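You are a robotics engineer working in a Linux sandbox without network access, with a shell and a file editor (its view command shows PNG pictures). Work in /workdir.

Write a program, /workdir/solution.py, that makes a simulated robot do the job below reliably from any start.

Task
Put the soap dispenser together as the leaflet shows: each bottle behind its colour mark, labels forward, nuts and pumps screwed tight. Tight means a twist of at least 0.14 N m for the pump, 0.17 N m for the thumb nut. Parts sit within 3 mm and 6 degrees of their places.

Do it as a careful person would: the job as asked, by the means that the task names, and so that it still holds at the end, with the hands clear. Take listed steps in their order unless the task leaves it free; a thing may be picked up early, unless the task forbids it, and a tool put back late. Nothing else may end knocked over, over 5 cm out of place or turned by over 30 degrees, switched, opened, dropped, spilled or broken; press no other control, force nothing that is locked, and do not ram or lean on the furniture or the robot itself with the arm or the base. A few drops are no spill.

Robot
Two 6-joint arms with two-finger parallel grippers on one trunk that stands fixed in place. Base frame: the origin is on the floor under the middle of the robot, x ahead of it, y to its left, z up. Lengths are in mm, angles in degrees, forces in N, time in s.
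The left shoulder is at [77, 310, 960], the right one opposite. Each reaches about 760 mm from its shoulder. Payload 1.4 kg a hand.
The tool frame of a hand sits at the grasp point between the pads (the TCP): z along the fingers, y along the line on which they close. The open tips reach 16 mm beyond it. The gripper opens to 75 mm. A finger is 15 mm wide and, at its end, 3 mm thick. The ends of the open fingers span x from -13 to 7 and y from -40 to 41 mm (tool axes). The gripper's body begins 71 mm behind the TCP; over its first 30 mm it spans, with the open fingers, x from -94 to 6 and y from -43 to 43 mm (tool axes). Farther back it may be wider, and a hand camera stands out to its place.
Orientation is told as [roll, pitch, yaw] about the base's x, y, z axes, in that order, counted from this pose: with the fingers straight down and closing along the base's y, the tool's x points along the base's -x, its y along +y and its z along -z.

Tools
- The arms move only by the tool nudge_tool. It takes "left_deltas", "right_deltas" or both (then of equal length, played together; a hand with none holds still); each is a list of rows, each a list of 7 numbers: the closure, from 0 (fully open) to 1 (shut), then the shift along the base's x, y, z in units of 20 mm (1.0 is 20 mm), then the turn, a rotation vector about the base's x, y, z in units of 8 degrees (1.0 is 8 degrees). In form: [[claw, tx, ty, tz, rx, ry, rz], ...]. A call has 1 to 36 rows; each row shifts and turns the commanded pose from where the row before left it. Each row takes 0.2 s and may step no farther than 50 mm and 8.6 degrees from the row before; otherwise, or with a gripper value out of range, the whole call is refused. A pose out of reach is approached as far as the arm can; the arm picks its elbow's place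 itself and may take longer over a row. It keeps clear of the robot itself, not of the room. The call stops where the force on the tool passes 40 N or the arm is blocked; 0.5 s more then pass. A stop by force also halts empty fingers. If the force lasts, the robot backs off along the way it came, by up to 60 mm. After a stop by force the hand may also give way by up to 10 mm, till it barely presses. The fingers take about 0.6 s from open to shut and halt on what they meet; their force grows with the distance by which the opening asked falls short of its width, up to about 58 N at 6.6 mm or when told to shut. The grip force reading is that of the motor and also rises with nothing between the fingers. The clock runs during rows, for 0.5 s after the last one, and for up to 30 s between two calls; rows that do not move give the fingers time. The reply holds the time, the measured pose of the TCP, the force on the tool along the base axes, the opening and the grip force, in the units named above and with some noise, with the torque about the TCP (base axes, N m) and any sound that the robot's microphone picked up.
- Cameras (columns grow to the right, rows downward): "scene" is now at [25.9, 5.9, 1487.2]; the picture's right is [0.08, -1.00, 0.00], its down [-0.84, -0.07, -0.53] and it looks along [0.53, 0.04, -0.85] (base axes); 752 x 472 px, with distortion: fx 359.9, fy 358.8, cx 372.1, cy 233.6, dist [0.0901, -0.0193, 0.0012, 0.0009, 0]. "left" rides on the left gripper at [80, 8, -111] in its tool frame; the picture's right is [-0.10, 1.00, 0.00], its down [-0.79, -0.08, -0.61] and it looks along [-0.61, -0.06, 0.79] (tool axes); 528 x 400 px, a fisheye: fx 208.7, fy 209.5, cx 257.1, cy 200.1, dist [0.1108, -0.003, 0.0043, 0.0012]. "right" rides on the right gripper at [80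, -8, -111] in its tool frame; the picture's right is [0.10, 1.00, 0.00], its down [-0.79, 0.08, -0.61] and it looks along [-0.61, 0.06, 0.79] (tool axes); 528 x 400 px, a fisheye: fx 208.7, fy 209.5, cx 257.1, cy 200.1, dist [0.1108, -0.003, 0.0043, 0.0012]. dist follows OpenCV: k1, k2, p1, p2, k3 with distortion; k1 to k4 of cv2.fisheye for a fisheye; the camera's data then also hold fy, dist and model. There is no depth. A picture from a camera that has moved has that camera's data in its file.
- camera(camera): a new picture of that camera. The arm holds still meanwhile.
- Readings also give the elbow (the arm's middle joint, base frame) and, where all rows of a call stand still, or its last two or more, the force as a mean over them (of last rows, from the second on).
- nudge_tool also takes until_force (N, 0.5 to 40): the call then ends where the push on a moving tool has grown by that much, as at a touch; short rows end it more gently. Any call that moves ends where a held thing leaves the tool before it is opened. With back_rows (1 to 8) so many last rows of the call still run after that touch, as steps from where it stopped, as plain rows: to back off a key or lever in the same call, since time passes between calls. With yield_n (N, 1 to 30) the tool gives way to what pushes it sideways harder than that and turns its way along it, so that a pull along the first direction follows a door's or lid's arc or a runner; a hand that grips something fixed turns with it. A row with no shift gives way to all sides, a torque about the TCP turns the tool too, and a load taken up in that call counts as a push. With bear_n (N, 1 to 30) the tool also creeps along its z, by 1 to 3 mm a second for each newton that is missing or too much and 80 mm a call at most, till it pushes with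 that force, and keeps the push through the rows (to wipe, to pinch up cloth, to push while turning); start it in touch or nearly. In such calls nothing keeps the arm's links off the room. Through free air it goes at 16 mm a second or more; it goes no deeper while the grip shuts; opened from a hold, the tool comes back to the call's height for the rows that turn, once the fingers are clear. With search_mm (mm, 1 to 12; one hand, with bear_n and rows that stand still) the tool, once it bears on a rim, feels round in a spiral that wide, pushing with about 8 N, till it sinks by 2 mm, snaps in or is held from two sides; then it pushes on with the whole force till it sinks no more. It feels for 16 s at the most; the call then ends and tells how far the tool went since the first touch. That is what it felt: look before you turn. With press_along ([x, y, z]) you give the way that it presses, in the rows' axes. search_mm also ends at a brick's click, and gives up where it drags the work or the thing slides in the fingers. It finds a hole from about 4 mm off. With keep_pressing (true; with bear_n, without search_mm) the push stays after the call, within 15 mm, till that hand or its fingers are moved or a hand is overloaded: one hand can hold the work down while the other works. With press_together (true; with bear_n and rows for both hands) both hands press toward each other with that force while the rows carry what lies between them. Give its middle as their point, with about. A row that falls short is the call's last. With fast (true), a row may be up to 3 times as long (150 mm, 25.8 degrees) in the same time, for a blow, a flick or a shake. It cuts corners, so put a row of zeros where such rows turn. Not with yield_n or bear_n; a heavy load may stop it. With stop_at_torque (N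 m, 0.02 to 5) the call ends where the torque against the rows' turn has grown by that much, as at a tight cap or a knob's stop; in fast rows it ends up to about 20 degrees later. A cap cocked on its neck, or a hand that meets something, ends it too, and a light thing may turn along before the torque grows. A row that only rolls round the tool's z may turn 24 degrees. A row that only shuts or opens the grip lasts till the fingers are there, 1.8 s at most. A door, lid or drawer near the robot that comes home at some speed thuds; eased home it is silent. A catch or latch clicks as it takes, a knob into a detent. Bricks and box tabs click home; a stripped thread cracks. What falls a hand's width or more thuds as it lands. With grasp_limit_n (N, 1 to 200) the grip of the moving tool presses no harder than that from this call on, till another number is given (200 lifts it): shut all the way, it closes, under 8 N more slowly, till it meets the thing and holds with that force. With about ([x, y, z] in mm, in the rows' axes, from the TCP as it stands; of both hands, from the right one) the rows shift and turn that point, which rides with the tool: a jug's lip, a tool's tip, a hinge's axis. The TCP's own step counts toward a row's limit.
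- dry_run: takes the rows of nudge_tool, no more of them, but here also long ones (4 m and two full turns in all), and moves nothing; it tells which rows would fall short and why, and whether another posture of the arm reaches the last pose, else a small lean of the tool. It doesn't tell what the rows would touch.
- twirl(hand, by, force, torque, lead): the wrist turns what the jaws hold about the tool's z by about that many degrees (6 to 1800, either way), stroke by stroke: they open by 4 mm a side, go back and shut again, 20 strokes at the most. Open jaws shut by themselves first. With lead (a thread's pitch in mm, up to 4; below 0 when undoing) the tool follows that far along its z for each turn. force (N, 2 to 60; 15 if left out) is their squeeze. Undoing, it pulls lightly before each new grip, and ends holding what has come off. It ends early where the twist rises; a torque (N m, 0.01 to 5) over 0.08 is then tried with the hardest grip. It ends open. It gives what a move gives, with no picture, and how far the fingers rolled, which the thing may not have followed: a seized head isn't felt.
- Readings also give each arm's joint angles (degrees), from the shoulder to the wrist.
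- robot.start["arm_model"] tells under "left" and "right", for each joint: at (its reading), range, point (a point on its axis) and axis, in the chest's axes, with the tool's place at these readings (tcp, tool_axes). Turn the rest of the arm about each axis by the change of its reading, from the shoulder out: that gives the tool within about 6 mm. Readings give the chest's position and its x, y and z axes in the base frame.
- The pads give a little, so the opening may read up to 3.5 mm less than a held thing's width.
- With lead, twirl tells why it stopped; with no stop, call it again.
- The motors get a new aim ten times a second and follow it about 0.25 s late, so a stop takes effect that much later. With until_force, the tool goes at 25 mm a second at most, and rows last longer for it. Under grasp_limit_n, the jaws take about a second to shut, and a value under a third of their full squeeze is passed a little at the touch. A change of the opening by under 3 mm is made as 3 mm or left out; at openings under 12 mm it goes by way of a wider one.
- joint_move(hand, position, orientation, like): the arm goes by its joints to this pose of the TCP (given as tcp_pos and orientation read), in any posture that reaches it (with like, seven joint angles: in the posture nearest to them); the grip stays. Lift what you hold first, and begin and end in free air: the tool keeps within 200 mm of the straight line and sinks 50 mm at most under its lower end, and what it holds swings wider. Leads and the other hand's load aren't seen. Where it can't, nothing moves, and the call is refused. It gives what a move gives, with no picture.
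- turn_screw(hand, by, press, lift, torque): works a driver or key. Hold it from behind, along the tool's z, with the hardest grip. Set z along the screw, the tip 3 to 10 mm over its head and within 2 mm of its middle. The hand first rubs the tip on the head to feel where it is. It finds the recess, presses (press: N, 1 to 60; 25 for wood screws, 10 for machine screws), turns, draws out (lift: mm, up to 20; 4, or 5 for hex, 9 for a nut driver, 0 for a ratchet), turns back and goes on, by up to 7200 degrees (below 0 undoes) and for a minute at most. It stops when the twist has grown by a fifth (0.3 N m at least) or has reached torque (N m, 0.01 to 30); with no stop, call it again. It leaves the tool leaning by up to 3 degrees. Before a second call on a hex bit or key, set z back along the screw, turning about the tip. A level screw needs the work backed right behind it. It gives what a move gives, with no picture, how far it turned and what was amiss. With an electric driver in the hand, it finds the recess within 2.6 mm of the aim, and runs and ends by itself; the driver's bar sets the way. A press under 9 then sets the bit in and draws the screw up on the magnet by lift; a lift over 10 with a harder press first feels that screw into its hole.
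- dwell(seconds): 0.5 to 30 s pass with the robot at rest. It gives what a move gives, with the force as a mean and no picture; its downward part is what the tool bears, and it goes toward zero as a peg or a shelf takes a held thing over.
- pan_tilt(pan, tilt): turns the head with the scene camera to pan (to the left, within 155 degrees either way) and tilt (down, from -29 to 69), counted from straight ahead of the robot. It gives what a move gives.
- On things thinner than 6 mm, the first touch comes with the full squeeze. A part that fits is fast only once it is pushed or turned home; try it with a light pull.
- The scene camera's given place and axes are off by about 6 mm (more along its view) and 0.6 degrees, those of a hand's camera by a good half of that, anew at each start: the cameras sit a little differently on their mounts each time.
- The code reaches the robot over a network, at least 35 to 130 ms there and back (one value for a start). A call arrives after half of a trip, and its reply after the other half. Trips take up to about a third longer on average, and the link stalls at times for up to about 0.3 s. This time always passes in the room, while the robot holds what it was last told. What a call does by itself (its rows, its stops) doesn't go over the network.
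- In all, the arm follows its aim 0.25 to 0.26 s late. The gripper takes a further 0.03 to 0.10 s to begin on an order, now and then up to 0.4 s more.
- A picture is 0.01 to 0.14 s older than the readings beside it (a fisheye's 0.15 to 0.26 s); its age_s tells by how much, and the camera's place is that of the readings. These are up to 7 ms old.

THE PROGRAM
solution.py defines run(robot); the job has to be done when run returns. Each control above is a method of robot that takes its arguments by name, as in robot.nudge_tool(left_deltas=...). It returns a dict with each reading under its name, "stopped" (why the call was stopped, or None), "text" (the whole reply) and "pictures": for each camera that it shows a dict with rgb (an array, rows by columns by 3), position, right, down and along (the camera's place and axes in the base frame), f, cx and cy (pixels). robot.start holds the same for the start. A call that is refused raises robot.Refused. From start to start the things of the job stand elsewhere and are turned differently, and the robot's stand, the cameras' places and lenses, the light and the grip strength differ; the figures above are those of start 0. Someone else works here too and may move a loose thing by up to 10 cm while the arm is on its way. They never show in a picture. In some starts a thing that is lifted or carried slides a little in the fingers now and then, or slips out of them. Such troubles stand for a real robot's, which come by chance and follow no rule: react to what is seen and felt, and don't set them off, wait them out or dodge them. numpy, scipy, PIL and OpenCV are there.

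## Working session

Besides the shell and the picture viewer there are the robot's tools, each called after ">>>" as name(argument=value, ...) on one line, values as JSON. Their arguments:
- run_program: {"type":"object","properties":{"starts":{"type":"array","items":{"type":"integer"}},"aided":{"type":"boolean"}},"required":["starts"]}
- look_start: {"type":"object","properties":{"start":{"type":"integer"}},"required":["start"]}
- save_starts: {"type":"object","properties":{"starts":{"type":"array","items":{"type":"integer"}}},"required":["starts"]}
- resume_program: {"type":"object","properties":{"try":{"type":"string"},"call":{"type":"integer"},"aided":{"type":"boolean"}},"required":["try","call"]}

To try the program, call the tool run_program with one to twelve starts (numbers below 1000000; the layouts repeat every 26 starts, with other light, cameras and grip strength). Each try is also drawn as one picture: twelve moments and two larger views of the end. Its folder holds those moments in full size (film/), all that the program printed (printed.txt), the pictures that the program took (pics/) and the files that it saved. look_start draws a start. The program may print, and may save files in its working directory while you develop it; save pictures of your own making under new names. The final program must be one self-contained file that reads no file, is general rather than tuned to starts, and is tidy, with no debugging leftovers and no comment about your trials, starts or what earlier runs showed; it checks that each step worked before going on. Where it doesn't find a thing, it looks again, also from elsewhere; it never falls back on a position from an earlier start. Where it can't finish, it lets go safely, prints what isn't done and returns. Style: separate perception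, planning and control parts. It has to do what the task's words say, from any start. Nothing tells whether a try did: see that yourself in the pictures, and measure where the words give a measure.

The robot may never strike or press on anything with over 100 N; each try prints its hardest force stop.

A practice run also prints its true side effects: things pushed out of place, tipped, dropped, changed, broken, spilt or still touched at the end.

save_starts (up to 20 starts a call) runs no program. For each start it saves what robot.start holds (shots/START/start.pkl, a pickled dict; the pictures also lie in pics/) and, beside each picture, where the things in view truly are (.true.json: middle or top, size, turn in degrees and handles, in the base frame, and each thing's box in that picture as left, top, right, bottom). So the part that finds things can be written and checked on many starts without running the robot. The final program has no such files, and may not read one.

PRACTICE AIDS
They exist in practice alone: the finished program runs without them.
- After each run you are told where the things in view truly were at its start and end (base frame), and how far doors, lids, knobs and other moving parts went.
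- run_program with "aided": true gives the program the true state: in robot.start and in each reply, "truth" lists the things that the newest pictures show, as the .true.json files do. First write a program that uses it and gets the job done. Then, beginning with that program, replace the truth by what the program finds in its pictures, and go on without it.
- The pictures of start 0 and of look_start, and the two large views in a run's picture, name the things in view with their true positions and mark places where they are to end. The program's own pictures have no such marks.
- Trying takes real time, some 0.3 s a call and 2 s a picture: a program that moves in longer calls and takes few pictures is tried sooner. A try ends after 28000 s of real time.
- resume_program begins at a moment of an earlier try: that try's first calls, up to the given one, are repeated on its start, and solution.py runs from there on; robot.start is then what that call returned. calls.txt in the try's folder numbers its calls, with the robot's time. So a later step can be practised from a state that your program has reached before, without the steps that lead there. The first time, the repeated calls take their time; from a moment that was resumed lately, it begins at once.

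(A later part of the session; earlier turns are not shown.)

```bash
cd /workdir; cat src/m6_plan.py src/m7_arm.py
```

```text
# ==================================================================================================
# Planning: grasps, routes, views and the holder's place
# ==================================================================================================

FINGER_SECTIONS = ((16, -6, 2.5), (6, -14, 4), (-4, -23, 5.5), (-14, -32, 7), (-28, -44, 13),
                   (-44, -60, 20), (-62, -78, 25))        # z, least x and thickness of a finger
CRUISE = 910.0            # at this height an empty hand passes over any part, wherever that has got to
FULL_OPENING = 75.0
STEEPEST = 66.0           # the most that a hand leans

# How a kind of part is handled. A grip is a point and a yaw in the part's frame, and a lean to the
# side. The pads bear so far beyond the TCP. The hand lines up so far above the grip, lifts the part
# by so much, and opens so wide to take it and to let it go.
Kind = namedtuple("Kind", "grips tilts pad width force above lift opening")
KINDS = {
    "holder": Kind([((0, ROW - 27, 30), yaw, 0) for yaw in (0, 180)]
                   + [((x, ROW, 30), yaw, 0) for x in (-PITCH / 2, PITCH / 2) for yaw in (90, 270)],
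                   range(0, 31, 10), 8, 5.0, 200, 20, 22, 23),
    "bottle": Kind([((0, 0, 105), yaw, 0) for yaw in range(0, 360, 15)], range(0, 41, 8), 6, 21.6, 30, 28, 35, 40),
    "plate": Kind([((0, 0, 2), yaw, 0) for yaw in (0, 180)], range(0, 41, 5), 11, 42.0, 40, 16, 40, 55),
    "nut": Kind([((0, 0, 11.5), yaw, 0) for yaw in range(0, 360, 30)], range(0, 41, 10), 9, 24.0, 40, 18, 40, 42),
    "pump": Kind([((0, 0, 13), yaw, 0) for yaw in (90, 270, 75, 105, 255, 285)], range(10, 46, 5),
                 10, 29.6, 35, 25, 72, 46),
    "pan": Kind([((0, 0, 12.5), yaw, side) for side in (0, -16, 16) for yaw in (0, 180)], range(-10, 31, 10),
                12, 40.0, 25, 22, 40, 48)}



def all_round(heights, step):
    return [((0, 0, z), yaw, 0) for z in heights for yaw in range(0, 360, step)]


def either_way(least, most):
    return [sense * tilt for tilt in range(least, most + 1, 10) for sense in (-1, 1)]


# More ways to take a part, for when it has fallen or stands awkwardly.
RESCUES = {
    "bottle": [Kind(all_round((35, 70), 90), either_way(20, 140), 6, 2 * BOTTLE_HALF, 25, 42, 45, 70),
               KINDS["bottle"]._replace(grips=all_round((106,), 15), tilts=either_way(0, 90), lift=45)],
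    "plate": [KINDS["plate"]._replace(grips=[((x, 0, 2), yaw, 0) for x in range(-72, 73, 24) for yaw in (0, 180)],
                                      tilts=either_way(0, 60))],
    "nut": [KINDS["nut"]._replace(grips=all_round((10,), 30), tilts=either_way(0, 180), above=22)],
    "pump": [KINDS["pump"]._replace(grips=all_round((12,), 15), tilts=either_way(20, 110), above=30, opening=58)],
    "pan": [KINDS["pan"]._replace(grips=[((x, 0, 10), yaw, 0) for x in (0, -30, 30) for yaw in (0, 180)],
                                  tilts=either_way(0, 60), opening=56)]}
PAN_RUB = KINDS["pan"]._replace(pad=16, opening=14)

# A screwed part's pitch, and its height in the holder when tight. It is turned by a grip so far up,
# in steps no larger than the chunk near the end. For the way back the open hand rises by so much.
Thread = namedtuple("Thread", "pitch seat grip pad tilts chunk rise")
THREADS = {"nut": Thread(1.0, POST_TOP + PLATE[2], 11.5, 9, (0, 10, 20), 18, 0),
           "pump": Thread(3.3, 109.7, 15, 12, (10, 15, 20), 13, 38)}

Way = namedtuple("Way", "seat poses cost")    # where a part is to end, and the poses that lead there
# A take's grasp is the tool's pose in the part's frame; the pads turn the part square as they shut.
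Take = namedtuple("Take", "rating hand kind grasp square")
Plan = namedtuple("Plan", Take._fields + ("way",))
Strokes = namedtuple("Strokes", "hand tilt first last")


def kind_of(name):
    return KINDS[family(name)]


def hand_points(opening):
    """Points on the fingers, the gripper's body and the camera, in the tool frame."""
    fingers = [(x, side * (opening / 2 + out), z) for z, least, thick in FINGER_SECTIONS for side in (-1, 1)
               for x in np.linspace(least, 8, 2 + (8 - least) // 14)
               for out in (0, np.interp(x, (least, -6), (min(thick, 3 - z / 6), thick)) if least < -6 else thick)]
    return np.vstack([fingers, grid(np.linspace(-94, 6, 9), np.linspace(-45, 45, 7), [-71, -86, -101, -140]),
                      grid([30, 45, 60, 75, 90, 104], [-28, -14, 0, 14, 28], [-92, -135])])


def comfort(world, hand, tools, points, solids):
    """How well an arm can take these tool poses: 0 at best, minus infinity if out of reach or blocked."""
    steepest = np.arccos(min(1.0, *(-tool[2, 2] for tool in tools))) / DEGREE
    if steepest > STEEPEST:
        return -np.inf
    room = 15.0
    for tool in tools:
        room = min(room, joint_room(world.motor_joints(hand, tool)))
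        if room < 2:
            return -np.inf
    at_tips = points[:, 2] > -20
    body, tips = (clearance(np.vstack([carry(tool, some) for tool in tools]), solids)
                  for some in (points[~at_tips], points[at_tips]))
    if body < 1 or tips < -6:
        return -np.inf
    return room - 15 + min(body - 15, 0) + min(tips - 3, 0) - 0.5 * max(steepest - 45, 0)


def grasp_pose(point, yaw, tilt, pad):
    """The tool pose that has its pads, so far beyond the TCP, on this point.

    The fingers close along y turned by the yaw. They tilt about that line, so the pads stay upright.
    """
    return upright(*point, yaw) @ turned(y=-tilt) @ DOWN @ moved(z=-pad)


def way_up(tool):
    """The direction nearest to the vertical in which open fingers pass a part without sweeping across it."""
    up = AXES[2] - tool[2, 1] * tool[:3, 1]
    return up / (length(up) + 1e-9)


def work_area(world):
    """A function that tells how far points lie outside the holder, the boards and the table between them."""
    corners = [carry(world.pose(name), grid([-1, 1], [-1, 1], [0]) * (BASE if name == "holder" else BOARD))[:, :2]
               for name in world.shapes if name not in PARTS]
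    hull = cv2.convexHull(np.vstack(corners).astype(np.float32))[:, 0]
    sides = np.roll(hull, -1, 0) - hull
    outward = sides[:, ::-1] * (1, -1) / length(sides)[:, None]
    return lambda points: (points[..., :2] @ outward.T - (hull * outward).sum(1)).max(-1)


def overhang(beyond, tool, points):
    """The cost of a hand reaching low over the edge of the work area, where unknown things stand."""
    points = carry(tool, points)
    return 0.15 * max(0, beyond(points[points[:, 2] < tool[2, 3] + 60]).max())


def takes(world, name, kinds):
    """The grasps by which a hand can get at a part, the best first."""
    pose, solids, beyond, found = world.pose(name), world.solids(), work_area(world), []
    for kind in kinds:
        points = hand_points(kind.opening)
        for (point, yaw, side), tilt, hand in itertools.product(kind.grips, kind.tilts, SIDE):
            square = grasp_pose(point, yaw, tilt, kind.pad)
            grasp = about(point, turned(x=side)) @ square
            tool = pose @ grasp
            above = moved(*way_up(tool) * max(kind.lift, kind.above + 15)) @ tool
            rating = comfort(world, hand, [above, tool], points, solids)
            if rating > -np.inf:
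                rating -= 0.15 * lean(pose @ square) + 55 * abs(tool[2, 1]) + overhang(beyond, tool, points)
                rating -= 0.3 * abs(point[0]) * (name in PARTS)
                found.append(Take(rating, hand, kind, grasp, square))
    return sorted(found, key=lambda take: -take.rating)


def choose_grasp(world, name, ways, kinds):
    """The take and the way that suit both the place where a part is and where it is to go, or None."""
    others, beyond, best, plan = world.solids(name), work_area(world), -np.inf, None
    ways = [way for way in ways if name == "holder" or clearance(carry(way.poses[0], world.shapes[name].points), others) > 6]
    for take in takes(world, name, kinds):
        points = hand_points(take.kind.opening)
        for way in ways:
            if take.rating - way.cost > best + 1:
                tools = [pose @ take.square for pose in way.poses]
                total = take.rating - way.cost + comfort(world, take.hand, tools, points, others)
                if total > best and total - overhang(beyond, tools[-1], points) > best:
                    best, plan = total - overhang(beyond, tools[-1], points), Plan(*take, way)
    return plan


def resting_ways(world, name):
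    """Ways down to free places: upright or, as a stopgap, lying with its top to the side or toward the robot."""
    shape, here, beyond = world.shapes[name], world.pose(name)[:3, 3], work_area(world)
    others, free = world.solids(name), []
    hand = min(SIDE, key=lambda hand: length(here - shoulder(hand)))

    def effort(spot):
        return 0.02 * length(spot - here) + 0.03 * abs(length(spot[:2] - shoulder(hand)[:2]) - 330)

    for spot in sorted(grid(np.arange(200, 560, 20), np.arange(-400, 640, 20), [TABLE]), key=effort):
        if len(free) < 10 and beyond(spot) < -25 and all(length(spot - other) > 45 for other in free):
            around = spot + grid([-22, 22], [-22, 22], [0])
            levels = {ground(world, point) for point in around}
            if len(levels) == 1 and clearance(around + (0, 0, max(levels) - TABLE + 12), others) > 11:
                free.append(spot)
    stances = [(turned(z=yaw), 0.0) for yaw in range(0, 360, 20) if family(name) != "pump"]
    if family(name) in ("bottle", "nut", "pump"):
        stances += [(turned(z=yaw) @ turned(y=-90) @ turned(z=spin), 60 + abs(abs(yaw) - 45) / 3)
                    for yaw in range(-120, 121, 20) for spin in range(0, 360, 90)]
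    ways = []
    for spot, (stance, cost) in itertools.product(free, stances):
        pose = upright(*spot[:2], 0, bearing(hand, spot)) @ stance @ moved(*-shape.middle)
        pose = moved(z=ground(world, spot) - carry(pose, shape.points)[:, 2].min()) @ pose
        if clearance(carry(moved(z=12) @ pose, shape.points), others) > 11:
            ways.append(Way(pose, [moved(z=45) @ pose, pose], cost + effort(spot)))
    return sorted(ways, key=lambda way: way.cost)


def choose_strokes(world, name):
    """The hand, tilt and range of yaws that give the longest strokes round a screwed part."""
    thread, others = THREADS[family(name)], world.solids(name)
    middle, points = world.pose(name)[:3, 3], hand_points(kind_of(name).opening)
    heights = (middle[2] + thread.grip + max(thread.rise, 20), TABLE + thread.seat + thread.grip)
    best, strokes = 0.0, None
    for hand in SIDE:
        for tilt in thread.tilts:
            run = []
            for yaw in bearing(hand, middle) + np.arange(-130, 131, 5):
                tools = [grasp_pose((*middle[:2], z), yaw, tilt, thread.pad) for z in heights]
                run = run + [yaw] if comfort(world, hand, tools, points, others) > -22 else []
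                if run and run[-1] - run[0] - 1.5 * tilt > best:
                    best, strokes = run[-1] - run[0] - 1.5 * tilt, Strokes(hand, tilt, run[-1], run[0])
    if strokes is None:
        raise Trouble(f"no hand can turn the {name}")
    return strokes


def to_polar(hand, pose):
    """A tool pose as radius, bearing and height about the shoulder, and yaw against that bearing, pitch and roll."""
    (roll, pitch, yaw), way = orientation(pose), bearing(hand, pose[:3, 3])
    return np.array([length(pose[:2, 3] - shoulder(hand)[:2]), way, pose[2, 3], wrap(yaw - way), pitch, roll])


def from_polar(hand, polar):
    radius, way, z, yaw, pitch, roll = polar
    return (upright(*shoulder(hand)[:2], z, way) @ upright(radius, 0, 0, yaw)
            @ turned(y=pitch) @ turned(x=roll) @ DOWN)


def polar_line(a, b, step):
    span = max(length(np.r_[b[0] - a[0], (b[1] - a[1]) * 7, b[2] - a[2]]), 4 * abs(b[3:] - a[3:]).max())
    return [a + (b - a) * share for share in eased(1 + int(span / step))]


def parking_pose(hand):
    return from_polar(hand, (290, 62 * SIDE[hand], 985, 0, -12, 0))


def plan_route(world, hand, goal):
    """Tool poses, one for each row, that lead up from where the hand is, across, and down to the goal."""
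    held, points = world.held(hand), hand_points(world.openings[hand])
    if held:
        points = np.vstack([points, carry(world.pose(held, hand), world.shapes[held].points)])
    solids = world.solids(held)
    ends = [to_polar(hand, world.pose(hand)), to_polar(hand, goal)]
    needed = min(1.5, joint_room(world.joints[hand]) - 1)

    def reachable(polar):
        return joint_room(world.motor_joints(hand, from_polar(hand, polar))) > needed

    def raised(polar, z):
        while polar[2] + 1 < z and reachable(polar + min(10, z - polar[2]) * np.eye(6)[2]):
            polar = polar + min(10, z - polar[2]) * np.eye(6)[2]
        return polar

    def rate(stops):
        line = stops[:1] + [polar for a, b in zip(stops, stops[1:]) for polar in polar_line(a, b, 14)]
        if not all(map(reachable, line[1:-1])):
            return -np.inf
        return clearance(np.vstack([carry(from_polar(hand, polar), points) for polar in line]), solids)

    lowest = max(ends[0][2], ends[1][2])
    levels = [(z, raised(ends[0], z), raised(ends[1], z)) for z in lowest + np.arange(0, max(20, 1030 - lowest), 20)]
    enough = min(GOOD_CLEARANCE, *(rate([end]) for end in levels[-1][1:])) - 2
    if length(goal[:2, 3] - world.pose(hand)[:2, 3]) > 50:
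        levels.sort(key=lambda level: max(0, CRUISE - level[0]))

    def choices():
        for _, a, b in levels:
            yield [a, b]
        chance = np.random.default_rng(0)
        for _ in range(600):
            z, a, b = levels[chance.integers(len(levels))]
            middle = a + (b - a) * chance.uniform(0, 1, 6)
            middle += chance.uniform((-110, -15, 0, 0, -15, -15), (30, 15, 0, 0, 15, 15))
            middle[2] = z
            yield [a, middle, b]

    best, stops = -np.inf, None
    for count, choice in enumerate(choices()):
        rating = rate(choice)
        if rating > best + 1:
            best, stops = rating, choice
        if best > max(enough - count / 25, min(3, enough)):
            break
    if best < min(3, enough):
        raise Trouble(f"there is no clear way for the {hand} arm")
    stops = [ends[0], *stops, ends[1]]
    return [from_polar(hand, polar) for a, b in zip(stops, stops[1:]) if abs(a - b).max() > 0.01
            for polar in polar_line(a, b, 22)]


def viewing_pose(hand, point, tilt, spin):
    """A tool pose at this point, with the fingers tilted away from the shoulder and spun about their length."""
    return upright(*point, bearing(hand, point)) @ turned(y=-tilt) @ turned(z=spin) @ DOWN


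def choose_view(watch, hand, place, worth):
    """The tool pose near a place whose view is worth most. It stays on the near side of the farthest part."""
    world = watch.world
    farthest = max(pose[0, 3] for _, pose in world.solids())
    points = grid(place[0] + np.arange(-160, 81, 60), place[1] + np.arange(-140, 141, 70), [880, 940])
    tools = [viewing_pose(hand, point, tilt, spin) for point in points[points[:, 0] < farthest]
             for tilt in (0, 20) for spin in (0, -50, 50, -100, 100)]
    tools = [tool for tool in tools if joint_room(joints_at(hand, tool)) > 10]
    worths = np.array([worth(watch.imagine(hand, tool)) for tool in tools])
    for i in np.argsort(-worths, kind="stable"):
        if worths[i] > 0 and clearance(carry(tools[i], hand_points(FULL_OPENING)), world.solids()) > 22:
            return tools[i]
    return None


def spots(places, points):
    """Where points of the holder would lie for each of many places (x, y, yaw)."""
    cos, sin = np.cos(places[:, 2:] * DEGREE), np.sin(places[:, 2:] * DEGREE)
    x, y = np.transpose(points)
    return np.stack([places[:, :1] + cos * x - sin * y, places[:, 1:2] + sin * x + cos * y], -1)


def reach_margin(places):
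    """By how much each place of the holder is within reach of both arms.

    The left arm has to turn upright over the necks and studs. The right arm has to reach them with
    its hand tilted, and it holds the plate best where that points at its shoulder.
    """
    row = spots(places, grid([-POST, -PITCH, 0, PITCH, POST], [ROW]))
    rays = row - shoulder("right")[:2]
    left, right = length(row - shoulder("left")[:2]), length(rays)
    askew = abs(wrap(np.arctan2(rays[:, 2, 1], rays[:, 2, 0]) / DEGREE - places[:, 2], 180))
    return np.min([560 - right[:, 1:4].max(1), 590 - right.max(1), 595 - askew - right[:, 2],
                   450 - left[:, 1:4].max(1), 490 - left.max(1), left.min(1) - 220], 0)


def choose_holder_place(world):
    """The nearest pose of the holder that both arms reach well, on the free table between the boards."""
    pose = world.pose("holder")
    here = np.array([*pose[:2, 3], heading(pose)])
    rim = np.vstack([grid(np.linspace(-1, 1, 9), [-1, 1]), grid([-1, 1], [-0.5, 0, 0.5])]) * BASE[:2]
    others = [name for name in world.shapes if name != "holder" and world.parent(name) is None]

    def gaps(places):
        points = np.pad(spots(places, rim).reshape(-1, 2), ((0, 0), (0, 1)))
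        each = [world.shapes[name].gap(carry(inverse(world.pose(name)), points) * (1, 1, 0) + (0, 0, 4))
                for name in others]
        return np.min(each, 0).reshape(len(places), -1).min(1)

    places = here + grid(np.arange(-200, 101, 10), np.arange(-140, 141, 10), np.arange(-90, 91, 6))
    effort = length(places[:, :2] - here[:2]) + 2 * abs(places[:, 2] - here[2])
    ratings = np.minimum(reach_margin(places), 15) - 0.03 * effort
    ratings[work_area(world)(spots(places, rim)).max(1) > 15] = -np.inf
    tight = min(8, gaps(here[None])[0] - 2)
    for some in np.array_split(places[np.argsort(-ratings)[:np.isfinite(ratings).sum()]], 200):
        free = gaps(some) > 12
        for share in (0.2, 0.4, 0.6, 0.8):
            free &= gaps(here + (some - here) * share) > tight
        if free.any():
            x, y, yaw = some[free.argmax()]
            return upright(x, y, TABLE, yaw)
    return pose


# ==================================================================================================
# Control: one arm
# ==================================================================================================

TRAVEL_STEP = np.array([4.0, 4, 4, 6, 6, 8])      # degrees of each joint in one row
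BACKSWING = np.array([0.9, 0.9, 0.9, 0.9, 1.2, 1.2])
FRICTION = np.array([[-0.38, -1.2, -0.85, -0.7, -0.65, -0.57], [0.38, 1.0, 0.7, 0.55, 0.6, 0.57]])


def joint_line(start, end):
    count = max(2, int(np.ceil((abs(end - start) / TRAVEL_STEP).max())))
    return [start + (end - start) * share for share in eased(count)]


def straight_line(start, end, step):
    span = max(length(end[:3, 3] - start[:3, 3]), 2.5 * length(turn_vector(inverse(start) @ end)))
    return [blend(start, end, share) for share in eased(max(2, int(np.ceil(span / step))))]


class Arm:
    """One arm. It is sent to true poses; the world model turns them into motor angles.

    A joint stops short of its command by its friction, so each command leads by what that joint
    was last seen to trail in that direction.
    """

    def __init__(self, robot, world, hand):
        self.robot, self.world, self.hand = robot, world, hand
        self.reply = robot.start
        self.command = read_pose(robot.start, hand)
        self.aim = self.joints.copy()
        self.way = np.ones(6)
        self.trail, self.unloaded_trail = FRICTION.copy(), FRICTION.copy()
        self.closure = 0.0

    @property
    def joints(self):
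        return self.world.joints[self.hand]

    @property
    def pose(self):
        return self.world.pose(self.hand)

    @property
    def opening(self):
        return self.reply[self.hand + "_gripper_width"]

    @property
    def twist(self):
        """The torque (N m) against a clockwise turn about the vertical."""
        return self.reply[self.hand + "_wrist_torque"][2]

    def _send(self, commands, rest, play, **options):
        """Play commanded joint angles, one row each unless a step is too long for a row."""
        rows = []
        for joints in commands:
            pose = tool_at(self.hand, np.clip(joints, LOWEST - 1, HIGHEST + 1))
            shift, turn = pose[:3, 3] - self.command[:3, 3], turn_vector(pose @ inverse(self.command))
            count = 1 + int(max(length(shift) / 49, length(turn) / 8.5))
            shift, turn = np.round(shift / count, 1), np.round(turn / count, 2)     # as the robot rounds them
            rows += [[self.closure, *(shift / 20).tolist(), *(turn / 8).tolist()]] * count
            self.command = frame(rotation(count * turn) @ self.command[:3, :3], self.command[:3, 3] + count * shift)
        rows += [[self.closure] + [0.0] * 6] * rest
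        for first in range(0, len(rows), 36):
            self._read(self.robot.nudge_tool(**{self.hand + "_deltas": rows[first:first + 36]}, **options), play)

    def _read(self, reply, play):
        self.reply, reading = reply, read_pose(reply, self.hand)
        self.world.arm_moved(self.hand, joints_at(self.hand, reading), play, self.opening)
        if reply["stopped"]:
            self.command, self.aim = reading, self.joints.copy()
            raise Trouble(f"the {self.hand} arm was stopped: {reply['stopped']}")

    def _restate_command(self):
        """Rows are relative. If the free arm is farther off than friction explains, name the commanded pose."""
        off = joints_at(self.hand, self.command) - self.joints
        if max((FRICTION[0] - off).max(), (off - FRICTION[1]).max()) > 0.8:
            with contextlib.suppress(self.robot.Refused):
                self._read(self.robot.joint_move(hand=self.hand, position=self.command[:3, 3].tolist(),
                                                 orientation=orientation(self.command).tolist(),
                                                 like=list(self.reply[self.hand + "_joint angles"])),
                           self.world.play[self.hand])

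    def _follow(self, path, free):
        """Go through these motor angles. In free air, learn from where the joints end."""
        play, commands, run = self.world.play[self.hand], [], np.zeros(6)
        for joints in path:
            onward = (joints - self.aim) * self.way
            step = self.way * np.where(onward > -0.1, np.maximum(onward, 0), onward)
            run = np.where(step * self.way < 0, 0, run) + abs(step)
            self.way = np.where(step * self.way < 0, -self.way, self.way)
            self.aim = self.aim + step
            play = np.clip(play + step / 0.2, -1, 1)
            commands.append(self.aim + self.trail[(self.way > 0).astype(int), range(6)])
        self._send(commands, 2 + free, play)
        if free and self.closure < 1:
            self._restate_command()
        if free:
            lag = np.clip(self.aim - self.joints, -1, 1)
            self.trail[(self.way > 0).astype(int), range(6)] += 0.6 * (run > 0.6) * lag
            self.trail = np.clip(self.trail, FRICTION - 1.6, FRICTION + 1.6)

    def _motor_joints(self, pose, play=np.zeros(6)):
        joints = self.world.motor_joints(self.hand, pose, play)
        if joint_room(joints) < min(-2, joint_room(self.joints) - 2):
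            raise Trouble(f"a pose is out of the {self.hand} arm's reach")
        return joints

    def move(self, poses, free=True):
        self._follow([self._motor_joints(pose) for pose in poses], free)

    def slide(self, start, end, step=5.0, free=True):
        self.move(straight_line(start, end, step), free)

    def withdraw(self, shift):
        """Move by this shift, or as much of it as is within reach. Returns by how much the arm fell short of that."""
        poses = [self.pose, *straight_line(self.pose, moved(*shift) @ self.pose, 9.0)]
        rooms = [joint_room(self.world.motor_joints(self.hand, pose)) for pose in poses[1:]]
        poses = poses[:1 + (np.minimum.accumulate(rooms) > 0).sum()]
        self.move(poses[1:], free=self.closure < 1)
        return length(poses[-1][:3, 3] - self.pose[:3, 3])

    def settle(self, pose):
        """Come to a pose from a little above it, with every joint moving, so that none is left stuck."""
        way = self._motor_joints(pose) - self.world.motor_joints(self.hand, moved(z=12) @ pose)
        way = np.where(abs(way) > 0.25, np.sign(way), (1, 1, 1, 1, -1, 1)) * np.maximum(abs(way), BACKSWING)
        end = self._motor_joints(pose, np.sign(way))
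        self._follow(joint_line(self.aim, end - way) + [end - way * share for share in np.linspace(1, 0, 5)], True)

    def relax(self):
        """Stop pushing on what the hand touches."""
        slack = self.joints + FRICTION.mean(0)
        self._send(joint_line(joints_at(self.hand, self.command), slack), 2, self.world.play[self.hand])
        self.aim = self.joints.copy()

    def open(self, opening):
        closure = float(np.clip(1 - opening / FULL_OPENING, 0, 1))
        if closure != self.closure:
            if self.closure == 1:
                self.trail = self.unloaded_trail.copy()
            self.closure = closure
            self._send([], 3, self.world.play[self.hand])

    def shut(self, force):
        self.closure, self.unloaded_trail = 1.0, self.trail.copy()
        self._send([], 3, self.world.play[self.hand], grasp_limit_n=force)
```

```bash
cd /workdir; cat src/m8_hands.py
```

```text
# ==================================================================================================
# Control: handling parts under the hand cameras
# ==================================================================================================

PADS = np.array([[0, -15, 8], [0, 15, 8]])        # points of the tool by which it is lined up
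SWAY = (0.5, 0.2, 0.5, 0.5, 1.0, 0.5)             # how far a held part may settle in the grip unseen
SEATED = (1.0, 1.0, 1.5, 1.5, 1.5, 1.5)           # how far a part that was let go may be off
TIGHT = 0.25              # N m over the twist of free running: well above what either part needs

# A part goes in from a hover, where it is lined up so closely (mm). Each step then lowers it to a
# depth, and it has to get below a height to count as having gone in. All are counted from its seat.
Feed = namedtuple("Feed", "hover within steps")


def circling(pose, middle, radius):
    """Poses that go twice round a small circle about a pose while they rock about the vertical."""
    angles = np.linspace(0, 4 * np.pi, 19)[1:]
    radii = radius * np.sqrt(abs(np.sin(angles / 4)))
    return [moved(r * np.cos(a), r * np.sin(a)) @ about(middle, turned(z=0.6 * r * np.sin(1.5 * a))) @ pose
            for a, r in zip(angles, radii)]


def steps_to(start, end):
    """Angles from just after the start to the end, close enough for one row each."""
    return np.linspace(start, end, 2 + int(abs(end - start) / 7.5))[1:]


class Hands:
    """Both arms: travelling, lining up, taking, feeding in and letting go."""

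    def __init__(self, robot, world, watch):
        self.world, self.watch = world, watch
        self.arms = {hand: Arm(robot, world, hand) for hand in SIDE}
        self.parked = set()
        self.kinds = {name: kind_of(name) for name in ("holder", *PARTS)}     # how each part was last gripped
        self.sources = {}         # the parent and the pose from which each part was taken

    # ---- getting about

    def park(self, *hands):
        for hand in hands:
            if hand not in self.parked:
                self.arms[hand].move(plan_route(self.world, hand, parking_pose(hand)))
                self.parked.add(hand)

    def travel(self, hand, pose):
        self.park(*(other for other in SIDE if other != hand))
        route = plan_route(self.world, hand, pose)
        self.parked.discard(hand)
        self.arms[hand].move(route)

    def miss(self, name, goal, points):
        errors = carry(self.world.pose(name), points) - carry(goal, points)
        return max(length(errors[:, :2]).max(), abs(errors[:, 2]).max() / 2)

    def close_in(self, hand, name, goal, points, within):
        """Bring the tool, or the part in it, to a goal by the arm's readings."""
        for tries in range(5):
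            if self.miss(name, goal, points) < within * (0.8 + 0.1 * tries):
                return
            self.arms[hand].settle(goal @ self.world.pose(hand, name))
            if tries and self.miss(name, goal, points) > 7:
                raise Trouble(f"something holds the {hand} hand back")

    def line_up(self, hand, name, goal, points, within, *expected):
        """The same under the hand's camera. The goal is a function, as the pictures make it better known."""
        for looks in range(6):
            self.close_in(hand, name, goal(), points, within * (1 + 0.12 * looks))
            self.watch.see(hand, *expected)
            if self.miss(name, goal(), points) < within * (1 + 0.15 * looks):
                return
        raise Trouble(f"the {hand} hand could not be lined up")

    # ---- taking and letting go

    def grips(self, hand, name):
        width = self.kinds[name].width
        return max(0.4 * width, width - 5.5) < self.arms[hand].opening < width + 3

    def shut_on(self, hand, name, force):
        self.arms[hand].shut(force)
        if not self.grips(hand, name):
            raise Trouble(f"the fingers did not close on the {name}")

    def approach(self, name, take):
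        """Line a hand up over a part. Returns a function that gives the tool's pose at a height over the grasp."""
        world, kind, hand = self.world, take.kind, take.hand

        def over(height):
            tool = world.pose(name) @ take.grasp
            return moved(*way_up(tool) * height) @ tool

        self.arms[hand].open(kind.opening)
        self.travel(hand, over(kind.above + 15))
        world.loosen(name, spread_on_plane(1.5, 1.5))
        self.watch.see(hand, name)
        self.line_up(hand, hand, lambda: over(kind.above), PADS, 1.8, name)
        return over

    def grip(self, name, plan):
        arm, over = self.arms[plan.hand], self.approach(name, plan)
        self.kinds[name] = plan.kind
        arm.slide(over(plan.kind.above), over(0))
        if arm.pose[2, 3] > over(7)[2, 3]:
            self.world.loosen(name, spread_on_plane(3, 3))
            raise Trouble(f"a finger met something on its way down to the {name}")
        self.shut_on(plan.hand, name, plan.kind.force)

    def take(self, name, plan):
        """Grip a part and lift it. The pads square it up; along them it stays as it was met."""
        world, hand, arm = self.world, plan.hand, self.arms[plan.hand]
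        self.grip(name, plan)
        self.sources[name] = world.parent(name), world.pose(name, world.parent(name))
        along = (inverse(plan.grasp) @ world.pose(hand, name))[:3, 3] * (1, 0, 1)
        world.put(name, inverse(plan.square @ moved(*along)), (1.5, 1, 1.5, 2, 2, 2), hand)
        self.lift(hand, name)
        self.check_load(hand, name)

    def lift(self, hand, name):
        """Raise a held part, at first only a little. One that does not come off the holder is left on it."""
        world, arm = self.world, self.arms[hand]
        arm.relax()
        start = arm.pose[2, 3]
        arm.withdraw((0, 0, 24))
        if arm.pose[2, 3] < start + 4 and self.grips(hand, name) and is_over_holder(world, world.pose(name)):
            self.let_go(hand, name, "holder", world.pose(name, "holder"), (2, 2, 3, 2, 2, 5))
            raise Trouble(f"the {name} sticks")
        arm.withdraw((0, 0, start + self.kinds[name].lift - arm.pose[2, 3]))

    def check_load(self, hand, name, *expected):
        if not self.grips(hand, name):
            raise Trouble(f"the {name} slipped out")
        self.world.loosen(name, SWAY)
        self.watch.see(hand, name, *expected)

    def bring(self, hand, name, pose):
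        """Carry a part to a pose near the holder, and look there."""
        self.travel(hand, pose @ self.world.pose(hand, name))
        self.world.loosen("holder", spread_on_plane(0.7, 0.3))
        self.check_load(hand, name, "holder")

    def shift(self, hand, name, start, end, step=4.0):
        grip = self.world.pose(hand, name)
        self.arms[hand].slide(start @ grip, end @ grip, step, free=False)

    def let_go(self, hand, name, parent, pose, spread=SEATED):
        """Open the fingers, believe the part to have this pose on its parent, and draw back."""
        arm, kind = self.arms[hand], self.kinds[name]
        arm.relax()
        arm.open(kind.opening)
        self.world.put(name, pose, spread, parent)
        arm.withdraw(way_up(arm.pose) * (kind.above + 17))

    def put_down(self, hand, name, parent, pose):
        """Carry a part to where it rests with this pose on a parent, and leave it there."""
        world, height = self.world, self.kinds[name].lift

        def over(height):
            return moved(z=height) @ world.pose(parent) @ pose

        self.travel(hand, over(height) @ world.pose(hand, name))
        self.line_up(hand, name, lambda: over(height), world.shapes[name].points, 3)
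        self.shift(hand, name, over(height), over(-2))
        self.let_go(hand, name, parent, pose, (3, 3, 1, 2, 2, 3))

    def rub(self, name, take):
        """Press on a part with the fingertips and circle, so that it finds its recess."""
        arm, over = self.arms[take.hand], self.approach(name, take)
        arm.slide(over(take.kind.above), over(-8), free=False)
        arm.move(circling(over(-8), over(0)[:3, 3], 9), free=False)
        arm.withdraw(way_up(arm.pose) * (take.kind.above + 25))
        self.world.loosen(name, (2, 2, 2, 4, 1.5, 1))

    def drag(self, plan):
        """Slide the holder by one of its walls, taking some of its weight off the table."""
        world, arm, kind = self.world, self.arms[plan.hand], KINDS["holder"]
        self.grip("holder", plan)
        grip, goal = world.pose(plan.hand, "holder"), plan.way.seat
        sent, aim = moved(z=kind.lift) @ world.pose("holder"), moved(z=kind.lift) @ goal
        arm.slide(arm.pose, sent @ grip, free=False)
        try:
            for _ in range(3):
                arm.slide(sent @ grip, aim @ grip, 6, free=False)
                now, sent = arm.pose @ inverse(grip), aim
                shift, turn = np.clip(goal[:2, 3] - now[:2, 3], -12, 12), np.clip(wrap(heading(goal) - heading(now)), -5, 5)
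                if length(shift) < 5 and abs(turn) < 3:
                    break
                aim = moved(*shift) @ aim @ turned(z=turn)
            arm.slide(sent @ grip, upright(*now[:2, 3], TABLE - 2, heading(now)) @ grip, free=False)
        finally:
            now = arm.pose @ inverse(grip)
            world.put("holder", upright(*now[:2, 3], TABLE, heading(now)), spread_on_plane(4, 3))
        self.let_go(plan.hand, "holder", None, world.pose("holder"), spread_on_plane(4, 3))
        self.watch.see(plan.hand, "holder")

    # ---- feeding parts in

    def feed(self, hand, name, seat, points, feed):
        """Lower a held part into its seat (a function, as the seat's pose keeps being learnt)."""
        def over(height):
            return moved(z=height) @ seat()

        def goes_in(depth, entered):
            for radius in (0, 1.2, 2.4, 3.6):
                if radius:
                    tool = over(depth - 5 * radius) @ self.world.pose(hand, name)
                    self.arms[hand].move(circling(tool, seat()[:3, 3], radius), free=False)
                self.check_load(hand, name, "holder")
                if (carry(self.world.pose(name), points) - carry(seat(), points))[:, 2].max() < entered:
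                    return True
            return False

        for _ in range(4):
            self.line_up(hand, name, lambda: over(feed.hover), points, feed.within, name, "holder")
            height = feed.hover
            for depth, entered in feed.steps:
                self.shift(hand, name, over(height), over(depth))
                height = depth
                if not goes_in(depth, entered):
                    break
            else:
                return
            self.shift(hand, name, over(height), over(feed.hover))
        raise Trouble(f"the {name} would not go in")

    def leave_on_thread(self, hand, name, seat, depth, angle):
        """Turn a part that is pressed on its thread by this angle, and let go."""
        world, grip = self.world, self.world.pose(hand, name)
        if angle:
            self.arms[hand].move([moved(z=depth) @ seat @ turned(z=-turn) @ grip for turn in steps_to(0, angle)], False)
        pose = world.pose(name, "holder")
        self.let_go(hand, name, "holder", upright(*pose[:3, 3], heading(pose)), (1, 1, 1.5, 1, 1, 3))

    # ---- getting out of trouble

    def put_back(self, hand, name):
        """Return a held part to where it was taken from."""
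        if self.world.pose(name)[2, 3] < self.world.pose("holder")[2, 3] + 125 + self.kinds[name].lift:
            self.lift(hand, name)
        self.put_down(hand, name, *self.sources[name])

    def set_down(self, hand, name):
        """Lower a held part until it touches something, and let go."""
        arm = self.arms[hand]
        goal = arm.pose
        while arm.pose[2, 3] - goal[2, 3] < 9 and goal[2, 3] > TABLE:
            goal = moved(z=-8) @ goal
            arm.move([goal], free=False)
        self.let_go(hand, name, None, self.world.pose(name))
        self.watch.suspects.add(name)

    def clear(self):
        """Whatever the hands were doing, leave them empty and parked."""
        world = self.world
        for hand, arm in self.arms.items():
            name = world.held(hand)
            for release in (self.put_back, self.set_down):
                if name and world.held(hand) and self.grips(hand, name):
                    with contextlib.suppress(Trouble):
                        release(hand, name)
            if world.held(hand):
                self.watch.lose(name)
            if arm.closure == 1:
                arm.relax()
                arm.open(arm.opening + 16)
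            if hand not in self.parked:
                arm.withdraw((0, 0, 50))
        self.park(*SIDE)


class Screwing:
    """Turns a nut or a pump that stands on its thread, stroke by stroke."""

    def __init__(self, hands, name):
        self.hands, self.world, self.name = hands, hands.world, name
        self.kind, self.thread = kind_of(name), THREADS[family(name)]
        self.hand, self.tilt, self.first, self.last = choose_strokes(self.world, name)
        self.arm, self.hover = hands.arms[self.hand], max(self.thread.rise, self.kind.above)
        self.yaw = None           # of the hand, once it is at the part
        self.free_twists = [0.08]

    @property
    def height(self):
        """How far the part still is over its seat."""
        return self.world.pose(self.name, "holder")[2, 3] - self.thread.seat

    def _around(self, yaw, rise=0.0):
        point = self.world.pose(self.name)[:3, 3] + (0, 0, self.thread.grip + rise)
        return grasp_pose(point, yaw, self.tilt, self.thread.pad)

    def _grip_yaw(self, end, sense):
        """The yaw nearest to one end of the strokes at which a nozzle lies in the gap between the fingers."""
        if self.world.shapes[self.name].period == 1:
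            return end
        off = wrap(sense * (heading(self.world.pose(self.name)) + 90 - end) - 75, 180) + 75
        return end + sense * max(0.0, off - 15)

    def _grip(self, yaw, force):
        hands, arm, rise = self.hands, self.arm, self.thread.rise
        if self.yaw is None:
            rise = self.hover
            arm.open(self.kind.opening)
            hands.travel(self.hand, self._around(yaw, rise + 5))
            hands.watch.see(self.hand, self.name)
        else:
            if rise:
                arm.slide(self._around(self.yaw), self._around(self.yaw, rise), 8)
            arm.move([self._around(turn, rise) for turn in steps_to(self.yaw, yaw)])
        if rise:
            hands.line_up(self.hand, self.hand, lambda: self._around(yaw, rise), PADS, 2.2, self.name)
            arm.slide(self._around(yaw, rise), self._around(yaw), 6)
        hands.close_in(self.hand, self.hand, self._around(yaw), PADS, 4)
        hands.shut_on(self.hand, self.name, force)
        self.yaw = yaw

    def _release(self):
        self.arm.relax()
        self.arm.open(self.kind.opening)
        self.hands.watch.see(self.hand, self.name)

    def _believe_turned(self, angle, sunk, spread):
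        pose = moved(z=-sunk) @ self.world.pose(self.name, "holder") @ turned(z=angle)
        self.world.put(self.name, pose, spread, "holder")

    def point(self, goal):
        """Raise a part that has not been turned yet off its thread, and set it back with this yaw in the holder."""
        for _ in range(3):
            turn = wrap(goal - heading(self.world.pose(self.name, "holder")))
            if abs(turn) < 3:
                return
            self._grip(self._grip_yaw(self.last, 1) if turn > 0 else self._grip_yaw(self.first, -1), self.kind.force)
            start, end = self.yaw, np.clip(self.yaw + turn, self.last, self.first)
            self.arm.relax()
            self.arm.move([*(self._around(start, z) for z in (2, 4, 6, 7, 7)),
                           *(self._around(yaw, 7) for yaw in steps_to(start, end)),
                           *(self._around(end, z) for z in (7, 5, 3, 1, -1, -3))], free=False)
            self.yaw = end
            self._believe_turned(end - start, 0, (0.5, 0.5, 0.5, 0.5, 0.5, 5))
            self._release()

    def tighten(self):
        """Screw the part down until it resists with the twist that counts as tight."""
        force = 32.0
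        for _ in range(int(16 / self.thread.pitch) + 6):
            self._grip(self._grip_yaw(self.first, -1), force)
            twists = self._stroke()
            self._release()
            if self.height < 1.2 and (twists > TIGHT).sum() > 1:
                self.arm.withdraw((0, 0, self.hover + 8))
                return
            if (twists > TIGHT / 2).sum() > 1:
                if force > 50:
                    break
                force += 10
        raise Trouble(f"the {self.name} did not come tight")

    def _stroke(self):
        """Turn clockwise, in small chunks near the seat. Returns the twists met."""
        arm, thread, start = self.arm, self.thread, self.yaw
        descent = thread.pitch / 360
        free_run = (self.height - 0.7 - 0.4 * thread.pitch) / descent
        followed, twists = 0.0, np.zeros(0)
        while self.yaw > self.last + 2 and (twists > TIGHT).sum() < 2:
            left = free_run - (start - self.yaw)
            free = left > 2 * thread.chunk
            end = max(self.last, self.yaw - (min(90.0, left) if free else thread.chunk / (1 + 0.7 * (twists > TIGHT).any())))
            arm.move([self._around(turn, (turn - start) * descent - 1) for turn in steps_to(self.yaw, end)], free=False)
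            twists = np.append(twists, arm.twist - np.median(self.free_twists))
            if free and twists[-1] < TIGHT:
                self.free_twists.append(arm.twist)
            followed += (self.yaw - end) * (twists[-1] < TIGHT)
            self.yaw = end
        self._believe_turned(-followed, followed * descent, (0.5, 0.5, 0.3 * thread.pitch, 0.3, 0.3, 6))
        return twists
```

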